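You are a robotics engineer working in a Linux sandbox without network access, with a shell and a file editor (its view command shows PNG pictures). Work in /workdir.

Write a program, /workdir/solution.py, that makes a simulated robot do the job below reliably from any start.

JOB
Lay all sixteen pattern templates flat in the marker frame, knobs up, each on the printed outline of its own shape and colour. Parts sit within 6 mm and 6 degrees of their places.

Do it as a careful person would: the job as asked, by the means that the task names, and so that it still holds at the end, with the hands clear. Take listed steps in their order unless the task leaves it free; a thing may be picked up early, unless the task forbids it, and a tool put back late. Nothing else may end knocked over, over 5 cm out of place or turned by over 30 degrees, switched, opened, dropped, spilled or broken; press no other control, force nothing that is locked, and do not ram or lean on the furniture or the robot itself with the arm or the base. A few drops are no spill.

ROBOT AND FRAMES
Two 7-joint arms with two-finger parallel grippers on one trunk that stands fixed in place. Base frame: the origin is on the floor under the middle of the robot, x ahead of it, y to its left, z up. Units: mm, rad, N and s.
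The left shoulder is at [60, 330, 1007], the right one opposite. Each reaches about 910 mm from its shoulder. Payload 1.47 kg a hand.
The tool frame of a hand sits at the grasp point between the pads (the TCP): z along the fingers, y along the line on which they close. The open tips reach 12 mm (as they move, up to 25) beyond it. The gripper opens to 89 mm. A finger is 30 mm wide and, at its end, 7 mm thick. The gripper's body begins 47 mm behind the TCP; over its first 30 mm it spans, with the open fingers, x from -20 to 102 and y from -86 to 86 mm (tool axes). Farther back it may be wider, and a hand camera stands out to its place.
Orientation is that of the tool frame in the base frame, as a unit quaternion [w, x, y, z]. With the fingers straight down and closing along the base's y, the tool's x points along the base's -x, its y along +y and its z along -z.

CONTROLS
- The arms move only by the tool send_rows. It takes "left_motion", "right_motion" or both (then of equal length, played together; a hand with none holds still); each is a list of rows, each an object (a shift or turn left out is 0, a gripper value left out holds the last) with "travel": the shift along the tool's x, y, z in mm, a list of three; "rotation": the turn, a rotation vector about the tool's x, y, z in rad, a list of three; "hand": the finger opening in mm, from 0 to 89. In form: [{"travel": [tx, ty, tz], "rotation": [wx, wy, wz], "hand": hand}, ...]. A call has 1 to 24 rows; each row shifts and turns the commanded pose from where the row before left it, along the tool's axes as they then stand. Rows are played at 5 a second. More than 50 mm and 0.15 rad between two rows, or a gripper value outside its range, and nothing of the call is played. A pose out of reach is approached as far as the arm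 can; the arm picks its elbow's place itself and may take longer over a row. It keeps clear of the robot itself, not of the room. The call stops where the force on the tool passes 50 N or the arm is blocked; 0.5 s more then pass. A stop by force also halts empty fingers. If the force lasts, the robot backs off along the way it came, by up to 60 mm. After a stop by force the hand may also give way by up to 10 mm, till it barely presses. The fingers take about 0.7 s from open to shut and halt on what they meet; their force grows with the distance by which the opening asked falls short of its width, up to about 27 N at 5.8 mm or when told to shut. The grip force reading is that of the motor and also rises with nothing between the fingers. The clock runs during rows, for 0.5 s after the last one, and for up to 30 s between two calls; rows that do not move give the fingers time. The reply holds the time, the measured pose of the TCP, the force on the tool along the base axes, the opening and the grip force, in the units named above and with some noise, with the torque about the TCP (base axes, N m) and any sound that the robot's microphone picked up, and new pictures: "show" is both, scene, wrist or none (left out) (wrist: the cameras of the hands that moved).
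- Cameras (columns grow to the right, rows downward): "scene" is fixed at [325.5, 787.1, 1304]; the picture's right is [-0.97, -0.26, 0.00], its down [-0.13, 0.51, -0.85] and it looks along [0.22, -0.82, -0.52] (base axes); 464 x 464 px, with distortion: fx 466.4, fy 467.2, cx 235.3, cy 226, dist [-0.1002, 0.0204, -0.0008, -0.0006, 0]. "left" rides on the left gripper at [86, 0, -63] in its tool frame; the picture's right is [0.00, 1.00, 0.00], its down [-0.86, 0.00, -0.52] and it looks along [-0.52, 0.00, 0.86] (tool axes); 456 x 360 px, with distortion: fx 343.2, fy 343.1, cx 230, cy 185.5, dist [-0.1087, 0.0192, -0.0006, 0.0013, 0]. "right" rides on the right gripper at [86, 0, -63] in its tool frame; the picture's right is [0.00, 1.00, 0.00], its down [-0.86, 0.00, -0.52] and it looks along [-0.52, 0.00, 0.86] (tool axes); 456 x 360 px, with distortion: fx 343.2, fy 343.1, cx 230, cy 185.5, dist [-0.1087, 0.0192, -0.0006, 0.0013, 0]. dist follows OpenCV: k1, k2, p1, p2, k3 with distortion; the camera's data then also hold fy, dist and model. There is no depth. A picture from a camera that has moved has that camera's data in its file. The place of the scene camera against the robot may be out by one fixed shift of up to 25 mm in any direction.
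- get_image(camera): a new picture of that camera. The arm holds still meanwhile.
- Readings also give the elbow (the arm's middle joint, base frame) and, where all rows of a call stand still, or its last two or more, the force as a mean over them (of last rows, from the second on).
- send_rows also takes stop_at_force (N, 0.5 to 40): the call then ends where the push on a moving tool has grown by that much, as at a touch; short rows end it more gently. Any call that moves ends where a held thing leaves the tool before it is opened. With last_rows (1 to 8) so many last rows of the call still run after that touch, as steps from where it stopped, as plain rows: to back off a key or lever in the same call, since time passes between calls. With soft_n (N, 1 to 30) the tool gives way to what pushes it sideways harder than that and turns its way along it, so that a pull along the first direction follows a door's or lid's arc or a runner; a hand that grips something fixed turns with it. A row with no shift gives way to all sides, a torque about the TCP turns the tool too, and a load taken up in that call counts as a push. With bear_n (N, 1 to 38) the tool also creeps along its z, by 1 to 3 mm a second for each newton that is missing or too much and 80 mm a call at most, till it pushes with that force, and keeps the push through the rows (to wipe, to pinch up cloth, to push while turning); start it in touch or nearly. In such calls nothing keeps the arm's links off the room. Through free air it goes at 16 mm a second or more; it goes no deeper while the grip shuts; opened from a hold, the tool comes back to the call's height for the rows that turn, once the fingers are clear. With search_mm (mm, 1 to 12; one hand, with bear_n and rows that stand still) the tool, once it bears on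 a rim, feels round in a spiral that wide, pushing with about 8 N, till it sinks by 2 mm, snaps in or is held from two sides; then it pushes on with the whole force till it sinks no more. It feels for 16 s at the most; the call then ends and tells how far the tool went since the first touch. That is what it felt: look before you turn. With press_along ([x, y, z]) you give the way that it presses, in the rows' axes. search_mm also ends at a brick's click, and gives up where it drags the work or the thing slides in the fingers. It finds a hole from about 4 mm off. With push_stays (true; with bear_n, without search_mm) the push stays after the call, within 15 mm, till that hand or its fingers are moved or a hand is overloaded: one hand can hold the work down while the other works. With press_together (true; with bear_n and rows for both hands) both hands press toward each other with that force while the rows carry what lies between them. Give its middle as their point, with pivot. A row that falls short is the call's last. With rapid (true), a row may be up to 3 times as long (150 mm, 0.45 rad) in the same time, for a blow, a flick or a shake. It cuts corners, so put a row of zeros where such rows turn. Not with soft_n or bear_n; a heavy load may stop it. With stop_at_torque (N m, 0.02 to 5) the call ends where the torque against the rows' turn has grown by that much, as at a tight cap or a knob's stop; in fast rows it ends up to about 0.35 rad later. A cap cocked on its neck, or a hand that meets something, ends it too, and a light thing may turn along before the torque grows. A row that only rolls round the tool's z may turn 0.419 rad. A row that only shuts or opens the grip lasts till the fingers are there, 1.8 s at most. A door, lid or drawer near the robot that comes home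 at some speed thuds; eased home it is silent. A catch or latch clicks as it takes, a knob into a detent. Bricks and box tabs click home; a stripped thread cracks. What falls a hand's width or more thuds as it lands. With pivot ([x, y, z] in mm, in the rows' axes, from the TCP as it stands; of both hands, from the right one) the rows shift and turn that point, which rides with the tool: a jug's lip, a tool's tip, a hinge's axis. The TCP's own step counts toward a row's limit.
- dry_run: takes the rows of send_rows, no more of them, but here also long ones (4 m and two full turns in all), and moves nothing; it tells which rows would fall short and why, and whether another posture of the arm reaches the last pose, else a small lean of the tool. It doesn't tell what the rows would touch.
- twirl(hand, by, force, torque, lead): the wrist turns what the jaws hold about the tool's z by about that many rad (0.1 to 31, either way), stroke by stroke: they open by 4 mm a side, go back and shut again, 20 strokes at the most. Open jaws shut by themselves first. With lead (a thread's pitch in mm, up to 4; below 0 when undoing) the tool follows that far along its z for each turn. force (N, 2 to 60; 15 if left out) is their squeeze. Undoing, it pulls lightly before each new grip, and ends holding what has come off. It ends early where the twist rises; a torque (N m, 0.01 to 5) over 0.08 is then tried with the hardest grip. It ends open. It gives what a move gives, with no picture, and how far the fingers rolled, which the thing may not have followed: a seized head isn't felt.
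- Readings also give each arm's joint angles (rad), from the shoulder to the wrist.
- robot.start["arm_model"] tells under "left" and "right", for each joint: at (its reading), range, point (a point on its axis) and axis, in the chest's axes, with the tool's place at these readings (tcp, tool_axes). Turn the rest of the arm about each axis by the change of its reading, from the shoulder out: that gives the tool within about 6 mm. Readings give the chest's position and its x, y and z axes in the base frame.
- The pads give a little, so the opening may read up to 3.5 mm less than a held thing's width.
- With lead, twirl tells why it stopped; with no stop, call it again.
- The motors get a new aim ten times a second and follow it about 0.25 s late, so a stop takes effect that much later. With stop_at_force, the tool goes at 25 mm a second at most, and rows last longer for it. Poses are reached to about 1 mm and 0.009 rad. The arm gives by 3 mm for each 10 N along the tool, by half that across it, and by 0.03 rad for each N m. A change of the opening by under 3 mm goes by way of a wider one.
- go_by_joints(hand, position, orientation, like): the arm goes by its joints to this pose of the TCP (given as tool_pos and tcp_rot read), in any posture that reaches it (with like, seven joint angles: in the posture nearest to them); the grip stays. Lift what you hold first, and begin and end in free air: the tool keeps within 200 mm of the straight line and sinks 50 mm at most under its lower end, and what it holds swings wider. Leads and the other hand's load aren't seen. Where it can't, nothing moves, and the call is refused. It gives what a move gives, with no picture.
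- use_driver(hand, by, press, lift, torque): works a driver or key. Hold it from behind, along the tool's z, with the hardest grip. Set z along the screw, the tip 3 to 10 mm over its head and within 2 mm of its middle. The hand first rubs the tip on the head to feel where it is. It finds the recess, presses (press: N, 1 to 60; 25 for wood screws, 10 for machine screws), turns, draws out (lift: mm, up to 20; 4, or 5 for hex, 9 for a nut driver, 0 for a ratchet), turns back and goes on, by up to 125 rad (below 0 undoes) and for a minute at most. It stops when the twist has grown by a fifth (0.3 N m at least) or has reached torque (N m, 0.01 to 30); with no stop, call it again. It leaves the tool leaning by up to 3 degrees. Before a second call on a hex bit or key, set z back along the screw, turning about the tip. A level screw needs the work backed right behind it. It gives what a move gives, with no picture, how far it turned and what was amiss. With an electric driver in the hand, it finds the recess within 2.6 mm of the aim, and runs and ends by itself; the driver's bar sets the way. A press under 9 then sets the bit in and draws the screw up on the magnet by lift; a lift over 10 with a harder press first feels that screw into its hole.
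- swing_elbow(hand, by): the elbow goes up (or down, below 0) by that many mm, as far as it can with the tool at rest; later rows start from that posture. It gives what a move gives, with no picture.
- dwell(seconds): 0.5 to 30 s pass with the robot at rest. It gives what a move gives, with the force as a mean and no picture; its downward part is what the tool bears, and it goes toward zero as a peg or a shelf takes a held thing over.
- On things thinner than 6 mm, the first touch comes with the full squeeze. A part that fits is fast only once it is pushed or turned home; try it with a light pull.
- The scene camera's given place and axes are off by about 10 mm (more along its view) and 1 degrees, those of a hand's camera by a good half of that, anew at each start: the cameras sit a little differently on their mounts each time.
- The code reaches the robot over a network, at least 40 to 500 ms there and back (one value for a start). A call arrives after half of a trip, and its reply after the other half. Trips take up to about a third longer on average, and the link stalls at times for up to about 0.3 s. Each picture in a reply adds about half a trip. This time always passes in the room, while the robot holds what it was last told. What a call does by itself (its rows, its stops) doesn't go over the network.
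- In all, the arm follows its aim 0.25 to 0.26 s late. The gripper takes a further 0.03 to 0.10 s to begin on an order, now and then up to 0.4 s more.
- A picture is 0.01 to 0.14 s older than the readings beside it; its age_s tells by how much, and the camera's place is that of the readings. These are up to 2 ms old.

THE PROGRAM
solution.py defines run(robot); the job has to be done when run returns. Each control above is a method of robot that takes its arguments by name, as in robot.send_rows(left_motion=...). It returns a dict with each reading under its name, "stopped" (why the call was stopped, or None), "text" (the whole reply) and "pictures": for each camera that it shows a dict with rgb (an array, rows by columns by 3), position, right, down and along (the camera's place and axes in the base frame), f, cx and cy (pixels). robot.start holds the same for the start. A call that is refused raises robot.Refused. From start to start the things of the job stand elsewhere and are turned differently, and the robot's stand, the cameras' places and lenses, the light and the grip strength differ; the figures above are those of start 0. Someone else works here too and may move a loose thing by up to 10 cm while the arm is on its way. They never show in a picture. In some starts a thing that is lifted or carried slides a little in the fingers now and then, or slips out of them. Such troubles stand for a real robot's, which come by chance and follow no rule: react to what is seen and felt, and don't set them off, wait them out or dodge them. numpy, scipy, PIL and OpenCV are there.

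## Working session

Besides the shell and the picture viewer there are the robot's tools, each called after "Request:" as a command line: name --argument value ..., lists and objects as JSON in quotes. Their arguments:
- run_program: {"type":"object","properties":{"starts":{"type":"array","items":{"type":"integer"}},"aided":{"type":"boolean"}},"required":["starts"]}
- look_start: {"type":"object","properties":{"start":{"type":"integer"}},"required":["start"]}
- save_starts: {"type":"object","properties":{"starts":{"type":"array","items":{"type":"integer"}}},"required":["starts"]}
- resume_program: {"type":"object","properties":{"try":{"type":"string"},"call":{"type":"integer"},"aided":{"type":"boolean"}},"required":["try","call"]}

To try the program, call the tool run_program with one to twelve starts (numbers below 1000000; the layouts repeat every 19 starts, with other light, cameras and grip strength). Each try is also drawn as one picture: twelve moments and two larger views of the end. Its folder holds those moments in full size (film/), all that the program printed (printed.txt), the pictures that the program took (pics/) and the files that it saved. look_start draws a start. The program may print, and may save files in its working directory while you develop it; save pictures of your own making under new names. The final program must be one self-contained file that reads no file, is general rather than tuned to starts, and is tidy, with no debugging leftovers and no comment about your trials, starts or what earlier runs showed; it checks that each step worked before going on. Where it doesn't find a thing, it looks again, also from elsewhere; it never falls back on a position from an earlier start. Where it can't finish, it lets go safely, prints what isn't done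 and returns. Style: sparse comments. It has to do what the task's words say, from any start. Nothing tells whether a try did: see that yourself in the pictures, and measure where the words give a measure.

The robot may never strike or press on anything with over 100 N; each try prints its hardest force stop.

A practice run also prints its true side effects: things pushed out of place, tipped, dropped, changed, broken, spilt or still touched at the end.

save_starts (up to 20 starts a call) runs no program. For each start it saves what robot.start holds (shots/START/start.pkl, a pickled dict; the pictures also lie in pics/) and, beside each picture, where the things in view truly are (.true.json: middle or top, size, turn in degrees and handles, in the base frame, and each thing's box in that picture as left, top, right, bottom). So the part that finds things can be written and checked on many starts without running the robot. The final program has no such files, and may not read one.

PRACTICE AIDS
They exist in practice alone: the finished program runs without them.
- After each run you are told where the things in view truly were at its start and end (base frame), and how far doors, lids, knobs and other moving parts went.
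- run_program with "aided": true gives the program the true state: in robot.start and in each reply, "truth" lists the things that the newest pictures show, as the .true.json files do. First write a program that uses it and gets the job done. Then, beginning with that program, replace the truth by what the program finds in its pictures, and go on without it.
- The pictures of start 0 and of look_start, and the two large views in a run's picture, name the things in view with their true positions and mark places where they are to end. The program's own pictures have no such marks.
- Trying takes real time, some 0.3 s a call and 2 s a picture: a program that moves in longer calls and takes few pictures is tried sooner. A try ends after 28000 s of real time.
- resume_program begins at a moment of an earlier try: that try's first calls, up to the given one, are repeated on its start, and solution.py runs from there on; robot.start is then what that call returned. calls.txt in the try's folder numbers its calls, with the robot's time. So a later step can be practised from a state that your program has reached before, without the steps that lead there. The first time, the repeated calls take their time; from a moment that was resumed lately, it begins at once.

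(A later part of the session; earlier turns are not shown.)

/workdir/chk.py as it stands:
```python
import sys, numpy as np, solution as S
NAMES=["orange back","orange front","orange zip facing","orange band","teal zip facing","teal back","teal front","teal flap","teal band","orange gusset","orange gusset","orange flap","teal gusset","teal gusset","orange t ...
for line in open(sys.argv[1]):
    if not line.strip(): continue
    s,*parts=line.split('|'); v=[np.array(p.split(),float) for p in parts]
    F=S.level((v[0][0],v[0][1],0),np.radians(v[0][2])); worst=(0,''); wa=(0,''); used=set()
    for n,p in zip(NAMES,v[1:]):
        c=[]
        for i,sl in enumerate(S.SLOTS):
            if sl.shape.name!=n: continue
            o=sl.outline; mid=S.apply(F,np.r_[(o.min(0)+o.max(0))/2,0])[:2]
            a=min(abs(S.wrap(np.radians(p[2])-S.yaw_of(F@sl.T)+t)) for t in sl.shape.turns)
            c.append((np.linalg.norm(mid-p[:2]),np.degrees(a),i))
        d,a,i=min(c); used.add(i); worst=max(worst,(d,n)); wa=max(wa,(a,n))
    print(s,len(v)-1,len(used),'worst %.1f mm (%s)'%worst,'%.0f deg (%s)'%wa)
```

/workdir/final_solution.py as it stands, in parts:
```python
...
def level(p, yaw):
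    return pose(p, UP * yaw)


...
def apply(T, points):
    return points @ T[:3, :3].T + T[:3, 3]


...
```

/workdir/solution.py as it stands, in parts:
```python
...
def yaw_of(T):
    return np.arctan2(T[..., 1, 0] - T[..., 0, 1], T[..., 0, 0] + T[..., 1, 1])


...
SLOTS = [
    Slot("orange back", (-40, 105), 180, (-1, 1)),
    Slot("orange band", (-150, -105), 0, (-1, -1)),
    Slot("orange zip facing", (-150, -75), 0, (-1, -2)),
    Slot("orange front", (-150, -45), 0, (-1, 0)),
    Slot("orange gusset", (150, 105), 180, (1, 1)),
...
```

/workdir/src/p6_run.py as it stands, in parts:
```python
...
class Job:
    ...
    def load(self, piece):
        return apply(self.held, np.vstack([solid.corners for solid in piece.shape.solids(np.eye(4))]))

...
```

View /workdir/mont_021.png

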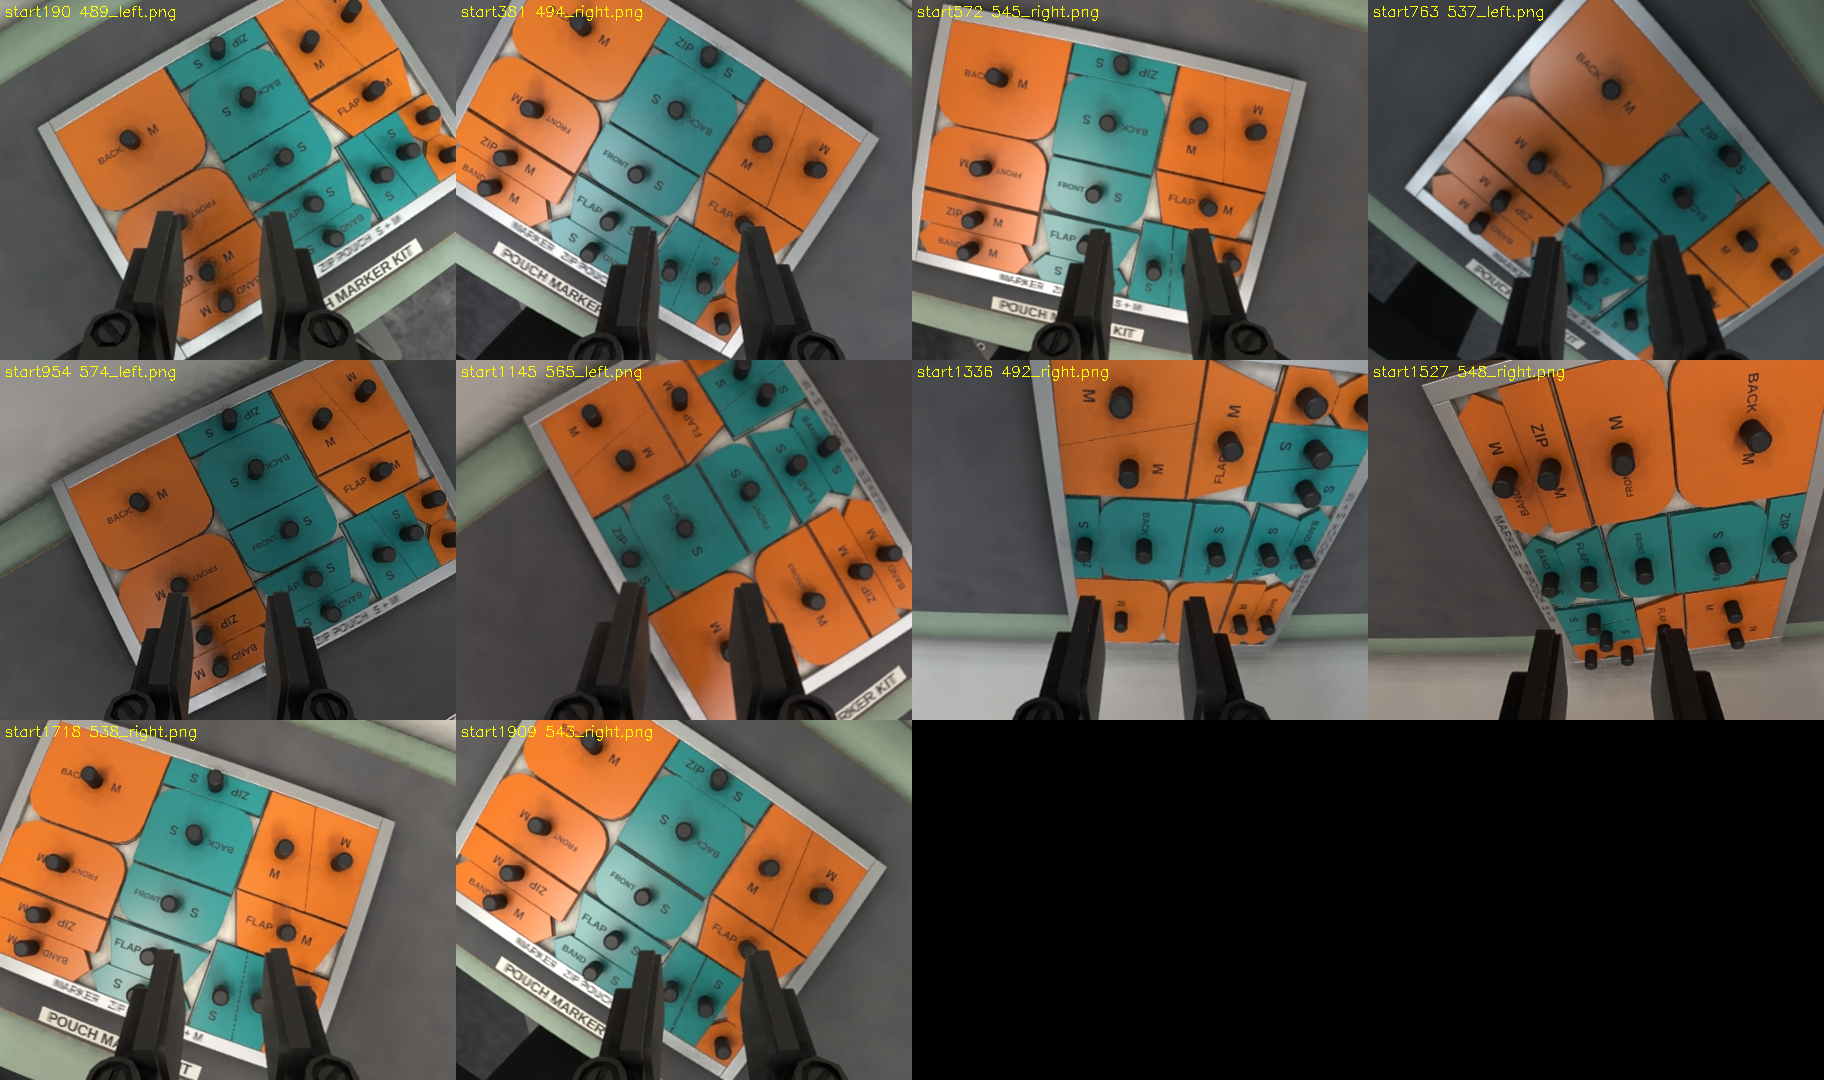

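```bash
cd /workdir && cat runs/021_start572/pics/545_right.json; ls runs/021_start572/pics | sort -n | grep png | head -14 | tr '\n' ' '
cat > top.py <<'EOF'
# top views of the frame from the tries' own wrist pictures: the empty print, and the end with the outlines drawn in
import sys,glob,json,cv2,numpy as np, solution as S
K=2.0; xs=np.arange(-170,170,1/K); ys=np.arange(125,-125,-1/K)
def rect(f,F,z):
    c=json.load(open(f[:-4]+'.json')); im=cv2.imread(f)
    P=S.apply(F,np.stack([*np.meshgrid(xs,ys),np.full((len(ys),len(xs)),z)],-1))
    R=np.array([c['right'],c['down'],c['along']]); q=(P-c['position'])@R.T
    x,y=q[...,0]/q[...,2],q[...,1]/q[...,2]; k1,k2,p1,p2,k3=c['dist']; r=x*x+y*y; s=1+k1*r+k2*r*r
    u=c.get('fx',c.get('f'))*(x*s+2*p1*x*y+p2*(r+2*x*x))+c['cx']; v=c['fy']*(y*s+p1*(r+2*y*y)+2*p2*x*y)+c['cy']
    u[(q[...,2]<0)|(r>1.2)]=-9
    return cv2.remap(im,u.astype('f4'),v.astype('f4'),cv2.INTER_CUBIC)
def pics(d): return [f for f in sorted(glob.glob(d+'/pics/*.png'),key=lambda f:int(f.split('/')[-1].split('_')[0])) if 'scene' not in f]
def frames(fn):
    for line in open(fn):
        if line.strip():
            s,f=line.split('|')[:2]; f=np.array(f.split(),float); yield s,S.level((f[0],f[1],0),np.radians(f[2]))
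def sat(im):
    h=cv2.cvtColor(im,cv2.COLOR_BGR2HSV); return (h[...,1]>110)&(h[...,2]>70)
if __name__=='__main__':
    run,fn,which=sys.argv[1:4]
    F=dict(frames(fn))[which]; fs=pics(f'runs/{run}_start{which}')
    a=max((rect(f,F,759.5) for f in fs[:12]),key=lambda im:(im[40:-40,40:-40].max(-1)>120).sum())
    b=max((rect(f,F,764.5) for f in fs[-4:]),key=lambda im:sat(im).sum())
    cv2.imwrite('top.png',np.hstack([a,b]))
EOF
python top.py 021 r21.txt 1909
```

```text
{"position": [645.0, -191.3, 1049.7], "right": [0.2255, -0.9742, 0.0009], "down": [-0.9686, -0.2241, 0.1073], "along": [-0.1044, -0.0251, -0.9942], "f": 343.2, "cx": 230.0, "cy": 185.5, "fy": 343.1, "dist": [-0.1087, 0.0192, -0.0006, 0.0013, 0], "model": "radial", "age_s": 0.136}000_left.png 000_right.png 000_scene.png 001_left.png 003_right.png 009_right.png 013_left.png 016_left.png 018_left.png 021_left.png 025_left.png 028_left.png 032_right.png 035_right.png 
```

View /workdir/top.png

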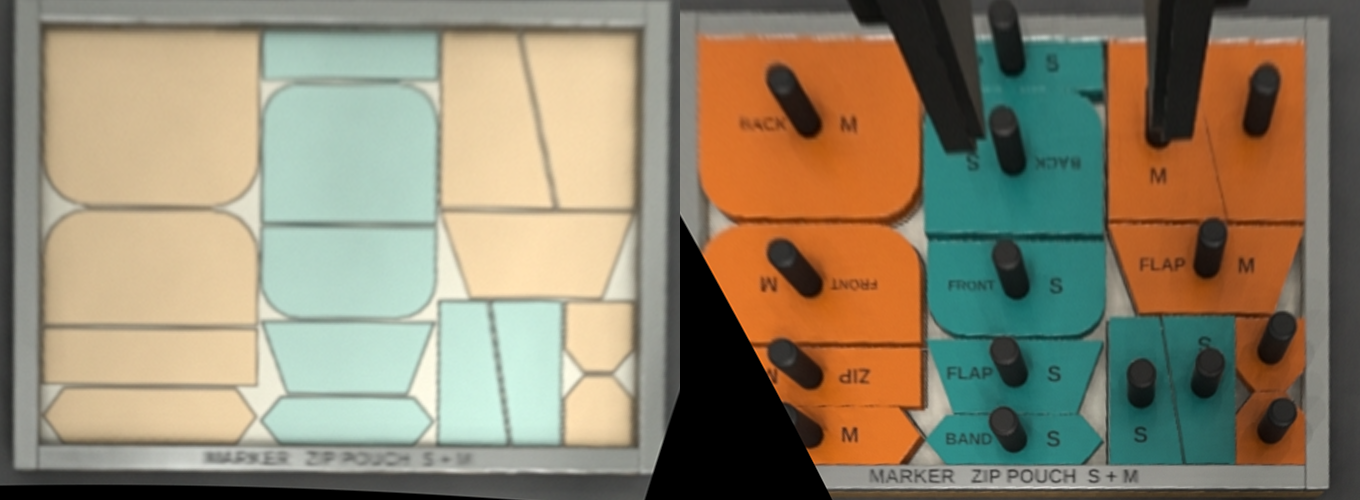

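```bash
cd /workdir && sed -i 's/np.radians(p\[2\])-S.yaw_of/np.radians(p[2]+180)-S.yaw_of/' chk.py && python chk.py r21.txt
cat > tabs.py <<'EOF'
import sys,cv2,numpy as np,top
run,fn=sys.argv[1:3]; tiles=[]
for s,F in top.frames(fn):
    fs=top.pics(f'runs/{run}_start{s}')
    ims=[top.rect(f,F,764.5)[250:,470:] for f in fs[-6:]]
    def score(im):
        h=cv2.cvtColor(im,cv2.COLOR_BGR2HSV)[40:230,70:190]; return ((h[...,1]>110)&(h[...,2]>70)&(h[...,0]<25)).sum()
    im=cv2.resize(max(ims,key=score),None,fx=1.4,fy=1.4,interpolation=cv2.INTER_CUBIC)
    cv2.putText(im,s,(4,18),0,.6,(0,255,255),2); tiles.append(im)
while len(tiles)%5: tiles.append(np.zeros_like(tiles[0]))
cv2.imwrite('tabs.png',np.vstack([np.hstack(tiles[i:i+5]) for i in range(0,len(tiles),5)]))
EOF
python tabs.py 021 r21.txt
```

```text
190 15 15 worst 2.8 mm (orange zip facing) 180 deg (teal gusset)
381 15 15 worst 3.2 mm (teal gusset) 180 deg (teal gusset)
572 15 15 worst 2.3 mm (orange gusset) 180 deg (teal gusset)
763 15 15 worst 2.9 mm (teal gusset) 180 deg (teal gusset)
954 15 15 worst 3.3 mm (teal gusset) 180 deg (teal gusset)
1145 15 15 worst 3.5 mm (teal gusset) 180 deg (teal gusset)
1336 15 15 worst 2.5 mm (orange tab) 180 deg (teal gusset)
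1527 15 15 worst 2.4 mm (teal gusset) 180 deg (teal gusset)
1718 15 15 worst 3.0 mm (orange tab) 180 deg (teal gusset)
1909 15 15 worst 2.9 mm (teal back) 180 deg (teal gusset)
```

View /workdir/tabs.png

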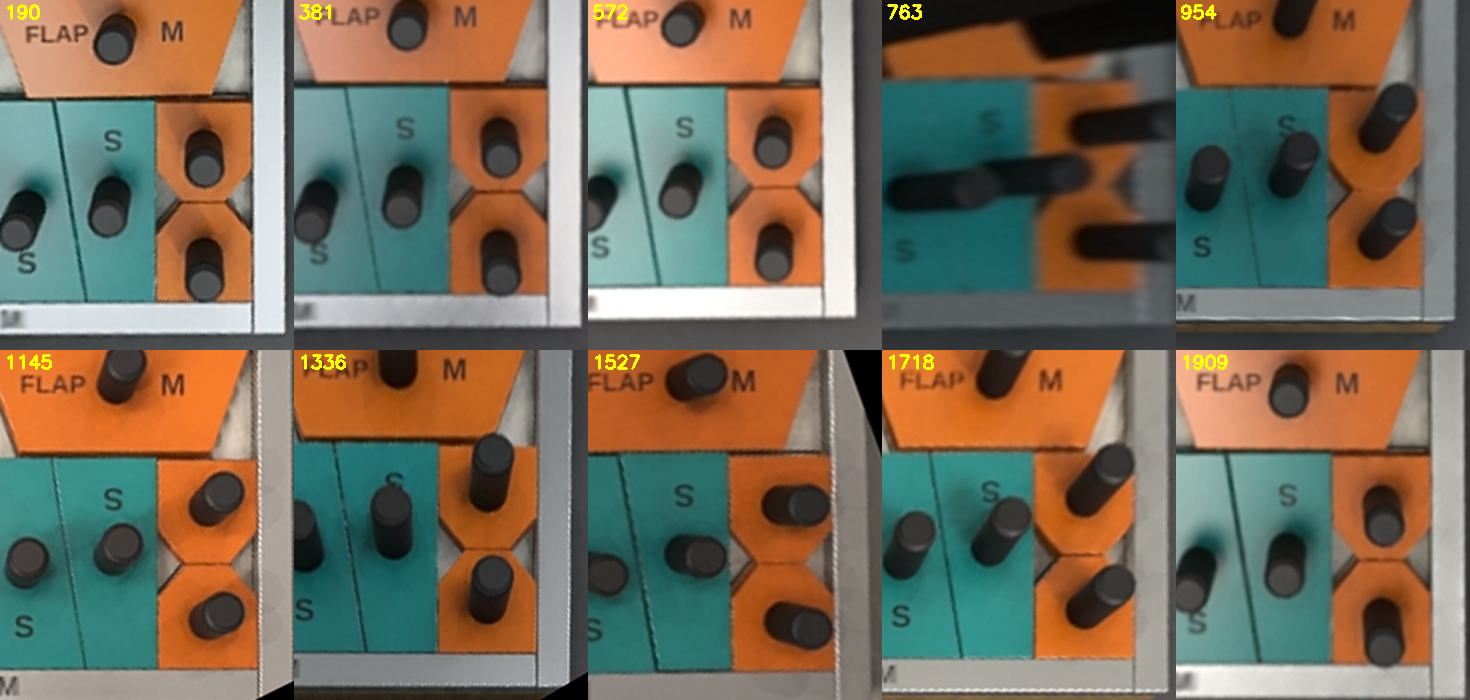

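Request:
run_program --starts '[2100,2291,2482,2673,2864,3055,3246,3437,3628,3823]' --aided false

```text
start 2100: the program ran to its end; ended at 794 s after 446 calls; force stops 0; side effects: none; picture: runs/022_start2100/film.png
truly, at the start (base frame, mm): marker frame middle [553.0, -25.0, 758.0], turned -89.0 degrees; orange back template middle [689.0, 388.0, 763.0], turned -97.0 degrees; orange front template middle [722.0, -302.0, 763.0], turned 160.0 degrees; orange zip facing template middle [441.0, -375.0, 763.0], turned 173.0 degrees; orange band template middle [541.0, 411.0, 763.0], turned -173.0 degrees; teal zip facing template middle [424.0, 387.0, 763.0], turned -55.0 degrees; teal back template middle [702.0, -426.0, 763.0], turned 27.0 degrees; teal front template middle [740.0, 98.0, 762.0], turned 33.0 degrees; teal flap template middle [729.0, -140.0, 763.0], turned 87.0 degrees; teal band template middle [623.0, 218.0, 763.0], turned -89.0 degrees; orange gusset template middle [513.0, 233.0, 763.0], turned -52.0 degrees; orange gusset template middle [489.0, -261.0, 763.0], turned 95.0 degrees; orange flap template middle [561.0, -489.0, 751.0], turned 180.0 degrees; teal gusset template middle [605.0, -367.0, 763.0], turned 10.0 degrees; teal gusset template middle [701.0, 241.0, 763.0], turned 60.0 degrees; orange tab template middle [393.0, 252.0, 763.0], turned 161.0 degrees
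truly, at the end (base frame, mm): marker frame middle [553.0, -25.0, 758.0], turned -89.0 degrees; orange back template middle [612.0, 72.0, 771.0], turned -89.0 degrees; orange front template middle [536.0, 70.0, 771.0], turned 91.0 degrees; orange zip facing template middle [490.0, 70.0, 771.0], turned 91.0 degrees; orange band template middle [460.0, 69.0, 771.0], turned -89.0 degrees; teal zip facing template middle [646.0, -29.0, 771.0], turned -89.0 degrees; teal back template middle [598.0, -29.0, 771.0], turned 91.0 degrees; teal front template middle [536.0, -31.0, 771.0], turned -89.0 degrees; teal flap template middle [491.0, -31.0, 771.0], turned -89.0 degrees; teal band template middle [460.0, -31.0, 771.0], turned 91.0 degrees; orange gusset template middle [616.0, -145.0, 771.0], turned 91.0 degrees; orange gusset template middle [615.0, -106.0, 771.0], turned -89.0 degrees; orange flap template middle [546.0, -127.0, 771.0], turned -89.0 degrees; teal gusset template middle [486.0, -123.0, 771.0], turned 91.0 degrees; teal gusset template middle [486.0, -97.0, 771.0], turned -89.0 degrees; orange tab template middle [468.0, -160.0, 771.0], turned 91.0 degrees
Trying again with the teal flap: stopped in row 9 (right hand): the held thing left the tool; the commanded pose is now the measured one.
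All sixteen templates lie flat on their outlines.

start 2291: the program ran to its end; ended at 959 s after 483 calls; force stops 0; side effects: none; picture: runs/022_start2291/film.png
truly, at the start (base frame, mm): marker frame middle [506.0, -12.0, 758.0], turned -91.0 degrees; orange back template middle [614.0, 388.0, 763.0], turned 87.0 degrees; orange front template middle [654.0, -260.0, 763.0], turned 40.0 degrees; orange zip facing template middle [364.0, -262.0, 763.0], turned 4.0 degrees; orange band template middle [384.0, 226.0, 763.0], turned -30.0 degrees; teal zip facing template middle [397.0, 360.0, 763.0], turned -91.0 degrees; teal back template middle [649.0, -425.0, 763.0], turned -149.0 degrees; teal front template middle [630.0, 261.0, 763.0], turned -68.0 degrees; teal flap template middle [554.0, -251.0, 763.0], turned -91.0 degrees; teal band template middle [711.0, 13.0, 758.0], turned -51.0 degrees; orange gusset template middle [498.0, 270.0, 763.0], turned -91.0 degrees; orange gusset template middle [476.0, -247.0, 763.0], turned -1.0 degrees; orange flap template middle [510.0, -438.0, 763.0], turned -111.0 degrees; teal gusset template middle [349.0, -346.0, 763.0], turned 58.0 degrees; teal gusset template middle [519.0, 390.0, 763.0], turned -177.0 degrees; orange tab template middle [437.0, 455.0, 756.0], turned 146.0 degrees
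truly, at the end (base frame, mm): marker frame middle [506.0, -12.0, 758.0], turned -91.0 degrees; orange back template middle [569.0, 83.0, 771.0], turned -91.0 degrees; orange front template middle [493.0, 84.0, 771.0], turned 89.0 degrees; orange zip facing template middle [446.0, 85.0, 771.0], turned -91.0 degrees; orange band template middle [417.0, 86.0, 771.0], turned 89.0 degrees; teal zip facing template middle [599.0, -19.0, 771.0], turned 89.0 degrees; teal back template middle [551.0, -18.0, 771.0], turned 89.0 degrees; teal front template middle [490.0, -17.0, 771.0], turned -91.0 degrees; teal flap template middle [444.0, -15.0, 771.0], turned -91.0 degrees; teal band template middle [413.0, -15.0, 771.0], turned -91.0 degrees; orange gusset template middle [565.0, -95.0, 771.0], turned -91.0 degrees; orange gusset template middle [565.0, -134.0, 771.0], turned 89.0 degrees; orange flap template middle [497.0, -113.0, 771.0], turned -91.0 degrees; teal gusset template middle [436.0, -108.0, 771.0], turned 89.0 degrees; teal gusset template middle [436.0, -82.0, 771.0], turned -91.0 degrees; orange tab template middle [416.0, -143.0, 771.0], turned 89.0 degrees
Trying again with the orange gusset: stopped in row 12 (right hand): the held thing left the tool; the commanded pose is now the measured one.
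Trying again with the orange flap: the fingers missed the template.
All sixteen templates lie flat on their outlines.

start 2482: the program ran to its end; ended at 794 s after 455 calls; force stops 0; side effects: none; picture: runs/022_start2482/film.png
truly, at the start (base frame, mm): marker frame middle [504.0, -9.0, 758.0], turned -91.0 degrees; orange back template middle [626.0, 354.0, 763.0], turned -1.0 degrees; orange front template middle [675.0, -280.0, 763.0], turned -162.0 degrees; orange zip facing template middle [434.0, -505.0, 751.0], turned -111.0 degrees; orange band template middle [417.0, 233.0, 763.0], turned -86.0 degrees; teal zip facing template middle [383.0, 409.0, 763.0], turned -93.0 degrees; teal back template middle [669.0, -387.0, 763.0], turned 158.0 degrees; teal front template middle [647.0, 234.0, 763.0], turned -91.0 degrees; teal flap template middle [553.0, -248.0, 763.0], turned -91.0 degrees; teal band template middle [674.0, -18.0, 763.0], turned 128.0 degrees; orange gusset template middle [495.0, 273.0, 763.0], turned -91.0 degrees; orange gusset template middle [475.0, -244.0, 763.0], turned -1.0 degrees; orange flap template middle [397.0, -251.0, 763.0], turned 91.0 degrees; teal gusset template middle [391.0, -399.0, 763.0], turned 65.0 degrees; teal gusset template middle [466.0, 437.0, 762.0], turned -65.0 degrees; orange tab template middle [595.0, 454.0, 756.0], turned 133.0 degrees
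truly, at the end (base frame, mm): marker frame middle [504.0, -9.0, 758.0], turned -91.0 degrees; orange back template middle [566.0, 86.0, 771.0], turned -91.0 degrees; orange front template middle [490.0, 87.0, 771.0], turned 89.0 degrees; orange zip facing template middle [443.0, 88.0, 771.0], turned -91.0 degrees; orange band template middle [414.0, 88.0, 771.0], turned 89.0 degrees; teal zip facing template middle [596.0, -15.0, 771.0], turned 90.0 degrees; teal back template middle [548.0, -15.0, 771.0], turned 89.0 degrees; teal front template middle [486.0, -14.0, 771.0], turned -90.0 degrees; teal flap template middle [442.0, -13.0, 771.0], turned -91.0 degrees; teal band template middle [411.0, -13.0, 771.0], turned 89.0 degrees; orange gusset template middle [563.0, -131.0, 771.0], turned 89.0 degrees; orange gusset template middle [564.0, -92.0, 771.0], turned -91.0 degrees; orange flap template middle [495.0, -110.0, 771.0], turned -90.0 degrees; teal gusset template middle [434.0, -79.0, 771.0], turned -91.0 degrees; teal gusset template middle [434.0, -105.0, 771.0], turned 89.0 degrees; orange tab template middle [451.0, -141.0, 771.0], turned -91.0 degrees
Trying again with the orange band: stopped in row 24 (left hand): the held thing left the tool; the commanded pose is now the measured one.
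Trying again with the teal back: the template is not where it was.
All sixteen templates lie flat on their outlines.

start 2673: the program ran to its end; ended at 845 s after 449 calls; force stops 0; side effects: none; picture: runs/022_start2673/film.png
truly, at the start (base frame, mm): marker frame middle [501.0, -9.0, 758.0], turned -90.0 degrees; orange back template middle [670.0, 275.0, 763.0], turned 91.0 degrees; orange front template middle [497.0, -371.0, 763.0], turned -169.0 degrees; orange zip facing template middle [369.0, -340.0, 763.0], turned -87.0 degrees; orange band template middle [382.0, 195.0, 763.0], turned 179.0 degrees; teal zip facing template middle [386.0, 283.0, 763.0], turned -160.0 degrees; teal back template middle [619.0, -446.0, 763.0], turned -169.0 degrees; teal front template middle [681.0, 15.0, 763.0], turned 49.0 degrees; teal flap template middle [715.0, -348.0, 751.0], turned -86.0 degrees; teal band template middle [462.0, 429.0, 763.0], turned -115.0 degrees; orange gusset template middle [489.0, 273.0, 763.0], turned -90.0 degrees; orange gusset template middle [473.0, -244.0, 763.0], turned 0.0 degrees; orange flap template middle [413.0, -491.0, 757.0], turned -81.0 degrees; teal gusset template middle [493.0, -489.0, 751.0], turned -174.0 degrees; teal gusset template middle [637.0, 394.0, 763.0], turned -111.0 degrees; orange tab template middle [332.0, 417.0, 759.0], turned 159.0 degrees
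truly, at the end (base frame, mm): marker frame middle [501.0, -9.0, 758.0], turned -90.0 degrees; orange back template middle [562.0, 87.0, 771.0], turned -90.0 degrees; orange front template middle [486.0, 87.0, 771.0], turned 90.0 degrees; orange zip facing template middle [440.0, 87.0, 771.0], turned -90.0 degrees; orange band template middle [410.0, 88.0, 771.0], turned -90.0 degrees; teal zip facing template middle [594.0, -15.0, 771.0], turned 90.0 degrees; teal back template middle [546.0, -14.0, 771.0], turned 90.0 degrees; teal front template middle [483.0, -13.0, 771.0], turned -90.0 degrees; teal flap template middle [439.0, -13.0, 771.0], turned -91.0 degrees; teal band template middle [408.0, -13.0, 771.0], turned -91.0 degrees; orange gusset template middle [561.0, -130.0, 771.0], turned 90.0 degrees; orange gusset template middle [561.0, -91.0, 771.0], turned -90.0 degrees; orange flap template middle [493.0, -110.0, 771.0], turned -90.0 degrees; teal gusset template middle [432.0, -80.0, 771.0], turned -90.0 degrees; teal gusset template middle [432.0, -105.0, 771.0], turned 90.0 degrees; orange tab template middle [449.0, -142.0, 771.0], turned -90.0 degrees
All sixteen templates lie flat on their outlines.

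start 2864: the program ran to its end; ended at 936 s after 474 calls; force stops 0; side effects: none; picture: runs/022_start2864/film.png
truly, at the start (base frame, mm): marker frame middle [603.0, 1.0, 758.0], turned -91.0 degrees; orange back template middle [760.0, 373.0, 763.0], turned 90.0 degrees; orange front template middle [734.0, -245.0, 763.0], turned -91.0 degrees; orange zip facing template middle [614.0, -464.0, 751.0], turned 9.0 degrees; orange band template middle [532.0, 207.0, 763.0], turned -1.0 degrees; teal zip facing template middle [488.0, 298.0, 763.0], turned -96.0 degrees; teal back template middle [759.0, -378.0, 763.0], turned 29.0 degrees; teal front template middle [794.0, 246.0, 762.0], turned 94.0 degrees; teal flap template middle [652.0, -237.0, 763.0], turned -91.0 degrees; teal band template middle [575.0, 460.0, 758.0], turned 161.0 degrees; orange gusset template middle [593.0, 283.0, 763.0], turned -91.0 degrees; orange gusset template middle [575.0, -253.0, 763.0], turned 160.0 degrees; orange flap template middle [633.0, -369.0, 763.0], turned -91.0 degrees; teal gusset template middle [525.0, -366.0, 763.0], turned -144.0 degrees; teal gusset template middle [617.0, 379.0, 763.0], turned -1.0 degrees; orange tab template middle [688.0, 270.0, 763.0], turned -111.0 degrees
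truly, at the end (base frame, mm): marker frame middle [603.0, 1.0, 758.0], turned -91.0 degrees; orange back template middle [665.0, 96.0, 771.0], turned -91.0 degrees; orange front template middle [590.0, 97.0, 771.0], turned 89.0 degrees; orange zip facing template middle [542.0, 97.0, 771.0], turned -91.0 degrees; orange band template middle [513.0, 98.0, 771.0], turned 89.0 degrees; teal zip facing template middle [696.0, -5.0, 771.0], turned -90.0 degrees; teal back template middle [647.0, -4.0, 771.0], turned 89.0 degrees; teal front template middle [586.0, -4.0, 771.0], turned -91.0 degrees; teal flap template middle [541.0, -2.0, 771.0], turned -91.0 degrees; teal band template middle [510.0, -4.0, 771.0], turned -91.0 degrees; orange gusset template middle [663.0, -81.0, 771.0], turned -91.0 degrees; orange gusset template middle [663.0, -121.0, 771.0], turned 89.0 degrees; orange flap template middle [594.0, -100.0, 771.0], turned -91.0 degrees; teal gusset template middle [534.0, -95.0, 771.0], turned 89.0 degrees; teal gusset template middle [534.0, -69.0, 771.0], turned -90.0 degrees; orange tab template middle [514.0, -131.0, 771.0], turned 89.0 degrees
Trying again with the orange tab: stopped in row 24 (left hand): the held thing left the tool; the commanded pose is now the measured one.
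All sixteen templates lie flat on their outlines.

start 3055: the program ran to its end; ended at 1274 s after 587 calls; force stops 0; side effects: none; picture: runs/022_start3055/film.png
truly, at the start (base frame, mm): marker frame middle [567.0, -36.0, 758.0], turned -91.0 degrees; orange back template middle [734.0, 325.0, 763.0], turned -179.0 degrees; orange front template middle [728.0, -291.0, 763.0], turned 178.0 degrees; orange zip facing template middle [393.0, -319.0, 760.0], turned -85.0 degrees; orange band template middle [462.0, 176.0, 763.0], turned 165.0 degrees; teal zip facing template middle [431.0, 315.0, 763.0], turned -79.0 degrees; teal back template middle [738.0, -467.0, 763.0], turned -71.0 degrees; teal front template middle [573.0, 366.0, 763.0], turned -53.0 degrees; teal flap template middle [613.0, -275.0, 763.0], turned -91.0 degrees; teal band template middle [744.0, 77.0, 763.0], turned -127.0 degrees; orange gusset template middle [513.0, 262.0, 763.0], turned 86.0 degrees; orange gusset template middle [578.0, -518.0, 758.0], turned -72.0 degrees; orange flap template middle [509.0, -299.0, 763.0], turned 67.0 degrees; teal gusset template middle [397.0, -472.0, 763.0], turned 136.0 degrees; teal gusset template middle [728.0, 419.0, 758.0], turned 105.0 degrees; orange tab template middle [618.0, 180.0, 763.0], turned -76.0 degrees
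truly, at the end (base frame, mm): marker frame middle [566.0, -36.0, 758.0], turned -91.0 degrees; orange back template middle [630.0, 58.0, 771.0], turned -91.0 degrees; orange front template middle [553.0, 60.0, 771.0], turned 89.0 degrees; orange zip facing template middle [507.0, 61.0, 771.0], turned -91.0 degrees; orange band template middle [478.0, 62.0, 771.0], turned 89.0 degrees; teal zip facing template middle [659.0, -43.0, 771.0], turned -91.0 degrees; teal back template middle [611.0, -42.0, 771.0], turned 89.0 degrees; teal front template middle [550.0, -40.0, 771.0], turned -91.0 degrees; teal flap template middle [504.0, -40.0, 771.0], turned -91.0 degrees; teal band template middle [473.0, -40.0, 771.0], turned 89.0 degrees; orange gusset template middle [625.0, -159.0, 771.0], turned 89.0 degrees; orange gusset template middle [626.0, -120.0, 771.0], turned -91.0 degrees; orange flap template middle [556.0, -137.0, 771.0], turned -91.0 degrees; teal gusset template middle [496.0, -132.0, 771.0], turned 89.0 degrees; teal gusset template middle [497.0, -106.0, 771.0], turned -91.0 degrees; orange tab template middle [476.0, -167.0, 771.0], turned 89.0 degrees
Trying again with the orange back: the fingers missed the template.
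Trying again with the orange back: stopped in row 12 (left hand): the held thing left the tool; the commanded pose is now the measured one.
Trying again with the orange back: stopped in row 11 (left hand): the held thing left the tool; the commanded pose is now the measured one.
Trying again with the orange back: the resting place is taken.
Trying again with the orange zip facing: the arm fell short.
Trying again with the orange gusset: stopped in row 8 (right hand): the held thing left the tool; the commanded pose is now the measured one.
Trying again with the orange tab: stopped in row 12 (right hand): the held thing left the tool; the commanded pose is now the measured one.
All sixteen templates lie flat on their outlines.

start 3246: the program ran to its end; ended at 939 s after 440 calls; force stops 0; side effects: none; picture: runs/022_start3246/film.png
truly, at the start (base frame, mm): marker frame middle [515.0, -4.0, 758.0], turned -93.0 degrees; orange back template middle [681.0, 422.0, 763.0], turned 26.0 degrees; orange front template middle [693.0, -210.0, 762.0], turned -76.0 degrees; orange zip facing template middle [469.0, -460.0, 761.0], turned 92.0 degrees; orange band template middle [484.0, 218.0, 763.0], turned 158.0 degrees; teal zip facing template middle [609.0, 247.0, 763.0], turned -85.0 degrees; teal back template middle [643.0, -362.0, 763.0], turned 89.0 degrees; teal front template middle [703.0, -93.0, 762.0], turned -176.0 degrees; teal flap template middle [492.0, -269.0, 763.0], turned -15.0 degrees; teal band template middle [362.0, 416.0, 756.0], turned 93.0 degrees; orange gusset template middle [518.0, 310.0, 763.0], turned 70.0 degrees; orange gusset template middle [378.0, -466.0, 759.0], turned 19.0 degrees; orange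 flap template middle [530.0, -375.0, 763.0], turned -93.0 degrees; teal gusset template middle [352.0, -352.0, 763.0], turned -128.0 degrees; teal gusset template middle [376.0, 288.0, 763.0], turned 118.0 degrees; orange tab template middle [471.0, 415.0, 763.0], turned -87.0 degrees
truly, at the end (base frame, mm): marker frame middle [515.0, -4.0, 758.0], turned -93.0 degrees; orange back template middle [581.0, 89.0, 771.0], turned -93.0 degrees; orange front template middle [505.0, 92.0, 771.0], turned 87.0 degrees; orange zip facing template middle [458.0, 95.0, 771.0], turned -93.0 degrees; orange band template middle [429.0, 97.0, 771.0], turned 87.0 degrees; teal zip facing template middle [608.0, -12.0, 771.0], turned -93.0 degrees; teal back template middle [560.0, -11.0, 771.0], turned 87.0 degrees; teal front template middle [498.0, -8.0, 771.0], turned -92.0 degrees; teal flap template middle [454.0, -6.0, 771.0], turned -93.0 degrees; teal band template middle [422.0, -5.0, 771.0], turned 87.0 degrees; orange gusset template middle [571.0, -89.0, 771.0], turned -93.0 degrees; orange gusset template middle [570.0, -128.0, 771.0], turned 87.0 degrees; orange flap template middle [503.0, -105.0, 771.0], turned -92.0 degrees; teal gusset template middle [443.0, -71.0, 771.0], turned -93.0 degrees; teal gusset template middle [442.0, -97.0, 771.0], turned 87.0 degrees; orange tab template middle [458.0, -134.0, 771.0], turned -93.0 degrees
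All sixteen templates lie flat on their outlines.

start 3437: the program ran to its end; ended at 933 s after 464 calls; force stops 0; side effects: none; picture: runs/022_start3437/film.png
truly, at the start (base frame, mm): marker frame middle [508.0, -17.0, 758.0], turned -90.0 degrees; orange back template middle [685.0, 245.0, 763.0], turned 93.0 degrees; orange front template middle [642.0, -262.0, 763.0], turned -90.0 degrees; orange zip facing template middle [529.0, -361.0, 763.0], turned 154.0 degrees; orange band template middle [435.0, 188.0, 763.0], turned 0.0 degrees; teal zip facing template middle [371.0, 442.0, 751.0], turned -169.0 degrees; teal back template middle [658.0, -400.0, 763.0], turned -66.0 degrees; teal front template middle [696.0, 67.0, 762.0], turned -118.0 degrees; teal flap template middle [560.0, -255.0, 763.0], turned -90.0 degrees; teal band template middle [459.0, 401.0, 763.0], turned -83.0 degrees; orange gusset template middle [495.0, 265.0, 763.0], turned -90.0 degrees; orange gusset template middle [473.0, -259.0, 763.0], turned 20.0 degrees; orange flap template middle [389.0, -332.0, 763.0], turned -98.0 degrees; teal gusset template middle [449.0, -496.0, 751.0], turned -66.0 degrees; teal gusset template middle [526.0, 396.0, 763.0], turned 160.0 degrees; orange tab template middle [388.0, 341.0, 763.0], turned 36.0 degrees
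truly, at the end (base frame, mm): marker frame middle [508.0, -17.0, 758.0], turned -90.0 degrees; orange back template middle [569.0, 79.0, 771.0], turned -90.0 degrees; orange front template middle [493.0, 79.0, 771.0], turned 90.0 degrees; orange zip facing template middle [446.0, 79.0, 771.0], turned 90.0 degrees; orange band template middle [417.0, 79.0, 771.0], turned -90.0 degrees; teal zip facing template middle [601.0, -21.0, 771.0], turned -90.0 degrees; teal back template middle [553.0, -22.0, 771.0], turned 90.0 degrees; teal front template middle [491.0, -22.0, 771.0], turned -90.0 degrees; teal flap template middle [446.0, -21.0, 771.0], turned -90.0 degrees; teal band template middle [415.0, -23.0, 771.0], turned -90.0 degrees; orange gusset template middle [569.0, -138.0, 771.0], turned 90.0 degrees; orange gusset template middle [569.0, -98.0, 771.0], turned -90.0 degrees; orange flap template middle [501.0, -118.0, 771.0], turned -90.0 degrees; teal gusset template middle [440.0, -114.0, 771.0], turned 90.0 degrees; teal gusset template middle [439.0, -88.0, 771.0], turned -90.0 degrees; orange tab template middle [421.0, -150.0, 771.0], turned 90.0 degrees
Trying again with the orange front: the fingers met something above the template.
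All sixteen templates lie flat on their outlines.

start 3628: the program ran to its end; ended at 832 s after 480 calls; force stops 0; side effects: none; picture: runs/022_start3628/film.png
truly, at the start (base frame, mm): marker frame middle [661.0, -69.0, 758.0], turned 4.0 degrees; orange back template middle [825.0, 302.0, 763.0], turned 74.0 degrees; orange front template middle [836.0, -337.0, 763.0], turned -176.0 degrees; orange zip facing template middle [596.0, -595.0, 751.0], turned 4.0 degrees; orange band template middle [585.0, 88.0, 763.0], turned 0.0 degrees; teal zip facing template middle [562.0, 312.0, 763.0], turned -180.0 degrees; teal back template middle [621.0, -488.0, 763.0], turned -129.0 degrees; teal front template middle [845.0, 112.0, 763.0], turned 179.0 degrees; teal flap template middle [666.0, -361.0, 763.0], turned -4.0 degrees; teal band template middle [732.0, 125.0, 763.0], turned -90.0 degrees; orange gusset template middle [596.0, 153.0, 763.0], turned -95.0 degrees; orange gusset template middle [867.0, -508.0, 758.0], turned -177.0 degrees; orange flap template middle [525.0, -299.0, 763.0], turned -138.0 degrees; teal gusset template middle [730.0, -249.0, 763.0], turned -113.0 degrees; teal gusset template middle [663.0, 330.0, 762.0], turned -71.0 degrees; orange tab template middle [488.0, 237.0, 759.0], turned -80.0 degrees
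truly, at the end (base frame, mm): marker frame middle [661.0, -69.0, 758.0], turned 4.0 degrees; orange back template middle [561.0, -15.0, 771.0], turned 4.0 degrees; orange front template middle [566.0, -91.0, 771.0], turned -176.0 degrees; orange zip facing template middle [570.0, -138.0, 771.0], turned 4.0 degrees; orange band template middle [572.0, -167.0, 771.0], turned 4.0 degrees; teal zip facing template middle [659.0, 24.0, 771.0], turned -176.0 degrees; teal back template middle [662.0, -24.0, 771.0], turned -176.0 degrees; teal front template middle [667.0, -85.0, 771.0], turned 4.0 degrees; teal flap template middle [671.0, -130.0, 771.0], turned 4.0 degrees; teal band template middle [673.0, -161.0, 771.0], turned -176.0 degrees; orange gusset template middle [777.0, 1.0, 771.0], turned -176.0 degrees; orange gusset template middle [738.0, -2.0, 771.0], turned 4.0 degrees; orange flap template middle [762.0, -68.0, 771.0], turned 4.0 degrees; teal gusset template middle [763.0, -130.0, 771.0], turned -176.0 degrees; teal gusset template middle [736.0, -131.0, 771.0], turned 4.0 degrees; orange tab template middle [797.0, -109.0, 771.0], turned 4.0 degrees
Trying again with the teal gusset: the template is not where it was.
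All sixteen templates lie flat on their outlines.

start 3823: the program ran to its end; ended at 850 s after 488 calls; force stops 0; side effects: none; picture: runs/022_start3823/film.png
truly, at the start (base frame, mm): marker frame middle [615.0, -32.0, 758.0], turned -93.0 degrees; orange back template middle [632.0, 340.0, 763.0], turned 0.0 degrees; orange front template middle [644.0, -271.0, 763.0], turned -90.0 degrees; orange zip facing template middle [359.0, -122.0, 763.0], turned -61.0 degrees; orange band template middle [423.0, 145.0, 763.0], turned 177.0 degrees; teal zip facing template middle [399.0, 449.0, 758.0], turned -94.0 degrees; teal back template middle [613.0, -423.0, 763.0], turned -4.0 degrees; teal front template middle [488.0, 251.0, 763.0], turned -17.0 degrees; teal flap template middle [493.0, -362.0, 763.0], turned 38.0 degrees; teal band template middle [664.0, 201.0, 763.0], turned 128.0 degrees; orange gusset template middle [410.0, 19.0, 763.0], turned 158.0 degrees; orange gusset template middle [484.0, -259.0, 763.0], turned 0.0 degrees; orange flap template middle [486.0, -514.0, 751.0], turned 134.0 degrees; teal gusset template middle [723.0, -410.0, 751.0], turned -20.0 degrees; teal gusset template middle [570.0, 451.0, 751.0], turned 80.0 degrees; orange tab template middle [387.0, 305.0, 763.0], turned 70.0 degrees
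truly, at the end (base frame, mm): marker frame middle [615.0, -32.0, 758.0], turned -93.0 degrees; orange back template middle [681.0, 60.0, 771.0], turned -93.0 degrees; orange front template middle [604.0, 64.0, 771.0], turned 86.0 degrees; orange zip facing template middle [558.0, 67.0, 771.0], turned -93.0 degrees; orange band template middle [529.0, 68.0, 771.0], turned 87.0 degrees; teal zip facing template middle [706.0, -43.0, 771.0], turned 87.0 degrees; teal back template middle [658.0, -40.0, 771.0], turned 87.0 degrees; teal front template middle [598.0, -37.0, 771.0], turned -93.0 degrees; teal flap template middle [553.0, -34.0, 771.0], turned -93.0 degrees; teal band template middle [522.0, -33.0, 771.0], turned -93.0 degrees; orange gusset template middle [669.0, -156.0, 771.0], turned 87.0 degrees; orange gusset template middle [671.0, -117.0, 771.0], turned -93.0 degrees; orange flap template middle [602.0, -133.0, 771.0], turned -93.0 degrees; teal gusset template middle [542.0, -99.0, 771.0], turned -93.0 degrees; teal gusset template middle [541.0, -125.0, 771.0], turned 86.0 degrees; orange tab template middle [520.0, -160.0, 771.0], turned 87.0 degrees
Trying again with the orange gusset: stopped in row 2 (right hand): the held thing left the tool; the commanded pose is now the measured one.
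Trying again with the orange tab: the arm fell short.
All sixteen templates lie flat on their outlines.
```

```bash
cd /workdir && cat > r22.txt <<'EOF'
2100|553 -25 -89|612 72 -89|536 70 91|490 70 91|460 69 -89|646 -29 -89|598 -29 91|536 -31 -89|491 -31 -89|460 -31 91|616 -145 91|615 -106 -89|546 -127 -89|486 -123 91|486 -97 -89|468 -160 91
2291|506 -12 -91|569 83 -91|493 84 89|446 85 -91|417 86 89|599 -19 89|551 -18 89|490 -17 -91|444 -15 -91|413 -15 -91|565 -95 -91|565 -134 89|497 -113 -91|436 -108 89|436 -82 -91|416 -143 89
2482|504 -9 -91|566 86 -91|490 87 89|443 88 -91|414 88 89|596 -15 90|548 -15 89|486 -14 -90|442 -13 -91|411 -13 89|563 -131 89|564 -92 -91|495 -110 -90|434 -79 -91|434 -105 89|451 -141 -91
2673|501 -9 -90|562 87 -90|486 87 90|440 87 -90|410 88 -90|594 -15 90|546 -14 90|483 -13 -90|439 -13 -91|408 -13 -91|561 -130 90|561 -91 -90|493 -110 -90|432 -80 -90|432 -105 90|449 -142 -90
2864|603 1 -91|665 96 -91|590 97 89|542 97 -91|513 98 89|696 -5 -90|647 -4 89|586 -4 -91|541 -2 -91|510 -4 -91|663 -81 -91|663 -121 89|594 -100 -91|534 -95 89|534 -69 -90|514 -131 89
3055|566 -36 -91|630 58 -91|553 60 89|507 61 -91|478 62 89|659 -43 -91|611 -42 89|550 -40 -91|504 -40 -91|473 -40 89|625 -159 89|626 -120 -91|556 -137 -91|496 -132 89|497 -106 -91|476 -167 89
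3246|515 -4 -93|581 89 -93|505 92 87|458 95 -93|429 97 87|608 -12 -93|560 -11 87|498 -8 -92|454 -6 -93|422 -5 87|571 -89 -93|570 -128 87|503 -105 -92|443 -71 -93|442 -97 87|458 -134 -93
3437|508 -17 -90|569 79 -90|493 79 90|446 79 90|417 79 -90|601 -21 -90|553 -22 90|491 -22 -90|446 -21 -90|415 -23 -90|569 -138 90|569 -98 -90|501 -118 -90|440 -114 90|439 -88 -90|421 -150 90
3628|661 -69 4|561 -15 4|566 -91 -176|570 -138 4|572 -167 4|659 24 -176|662 -24 -176|667 -85 4|671 -130 4|673 -161 -176|777 1 -176|738 -2 4|762 -68 4|763 -130 -176|736 -131 4|797 -109 4
3823|615 -32 -93|681 60 -93|604 64 86|558 67 -93|529 68 87|706 -43 87|658 -40 87|598 -37 -93|553 -34 -93|522 -33 -93|669 -156 87|671 -117 -93|602 -133 -93|542 -99 -93|541 -125 86|520 -160 87
EOF
cat > chk2.py <<'EOF'
import numpy as np, solution as S, collections
NAMES=["orange back","orange front","orange zip facing","orange band","teal zip facing","teal back","teal front","teal flap","teal band","orange gusset","orange gusset","orange flap","teal gusset","teal gusset","orange tab"]
res=collections.defaultdict(list)
for line in [*open('r21.txt'),*open('r22.txt')]:
    s,*parts=line.split('|'); v=[np.array(p.split(),float) for p in parts]
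    F=S.level((v[0][0],v[0][1],0),np.radians(v[0][2])); used=set()
    for n,p in zip(NAMES,v[1:]):
        d,i=min((np.linalg.norm(S.apply(F,np.r_[(sl.outline.min(0)+sl.outline.max(0))/2,0])[:2]-p[:2]),i) for i,sl in enumerate(S.SLOTS) if sl.shape.name==n)
        a=round(p[2]-np.degrees(S.yaw_of(F@S.SLOTS[i].T))); m=180 if len(S.SLOTS[i].shape.turns)>1 else 360
        res[i].append((d,(a+45)%m-45)); used.add(i)
    assert len(used)==15
for i in sorted(res):
    r=np.array(res[i]); print('%-18s n=%2d  max %.1f mm  turn %d..%d'%(S.SLOTS[i].shape.name,len(r),r[:,0].max(),r[:,1].min(),r[:,1].max()))
EOF
python chk2.py; python tabs.py 022 r22.txt; python top.py 022 r22.txt 3055; grep -n "met something" -B14 -A3 solution.py; grep -c "held thing left" runs/02[12]_*/printed.txt; cmp solution.py runs/022_start3823/solution.py && echo same
```

```text
orange back        n=20  max 2.4 mm  turn 180..180
orange band        n=20  max 2.2 mm  turn 0..0
orange zip facing  n=20  max 2.8 mm  turn 0..0
orange front       n=20  max 1.8 mm  turn 179..181
orange gusset      n=20  max 2.3 mm  turn 0..0
orange gusset      n=20  max 3.3 mm  turn 0..0
orange tab         n=11  max 2.1 mm  turn 180..180
orange tab         n= 9  max 3.4 mm  turn 179..180
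teal gusset        n=20  max 2.5 mm  turn -1..0
teal gusset        n=20  max 3.5 mm  turn 0..1
orange flap        n=20  max 2.3 mm  turn 179..181
teal zip facing    n=20  max 2.3 mm  turn -1..1
teal band          n=20  max 1.9 mm  turn -1..0
teal flap          n=20  max 2.2 mm  turn 179..180
teal back          n=20  max 2.9 mm  turn 180..180
teal front         n=20  max 1.4 mm  turn 180..181
1814-                bench.settle(piece)
1815-                return
1816-        raise Retry("the template is not where it was")
1817-
1818-    def pick(self, arm, piece, grip):
1819-        bench = self.bench
1820-        tool = piece.T @ grip
1821-        gap, width = (LOOSE, PLATE) if is_pinch(grip) else (OPEN, 2 * KNOB)
1822-        if way_in_slack(bench.room(piece), tool[None], gap)[0] < -3:
1823-            raise Retry("no room for the fingers")
1824-        arm.move(backed(tool), backed(tool, 32), gap=None if gap == OPEN else gap)
1825-        arm.trim(backed(tool, 32), 1.2)
1826-        if not arm.feel(backed(tool, 6)) or not arm.feel(tool, step=2.0):
1827-            if (inv(tool) @ arm.tool)[2, 3] < -4.5:
1828:                raise Retry("the fingers met something above the template")
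1829-            arm.move(shifted(arm.aim, UP * 1.5))
1830-        arm.grip(0, show="wrist")
1831-        if not arm.holds() or not -3.5 < arm.gap - width < 3 + 6 * is_pinch(grip):
runs/021_start1145/printed.txt:2
runs/021_start1336/printed.txt:1
runs/021_start1527/printed.txt:0
runs/021_start1718/printed.txt:1
runs/021_start190/printed.txt:0
runs/021_start1909/printed.txt:3
runs/021_start381/printed.txt:0
runs/021_start572/printed.txt:0
runs/021_start763/printed.txt:0
runs/021_start954/printed.txt:0
runs/022_start2100/printed.txt:1
runs/022_start2291/printed.txt:1
runs/022_start2482/printed.txt:1
runs/022_start2673/printed.txt:0
runs/022_start2864/printed.txt:1
runs/022_start3055/printed.txt:4
runs/022_start3246/printed.txt:0
runs/022_start3437/printed.txt:0
runs/022_start3628/printed.txt:0
runs/022_start3823/printed.txt:1
same
```

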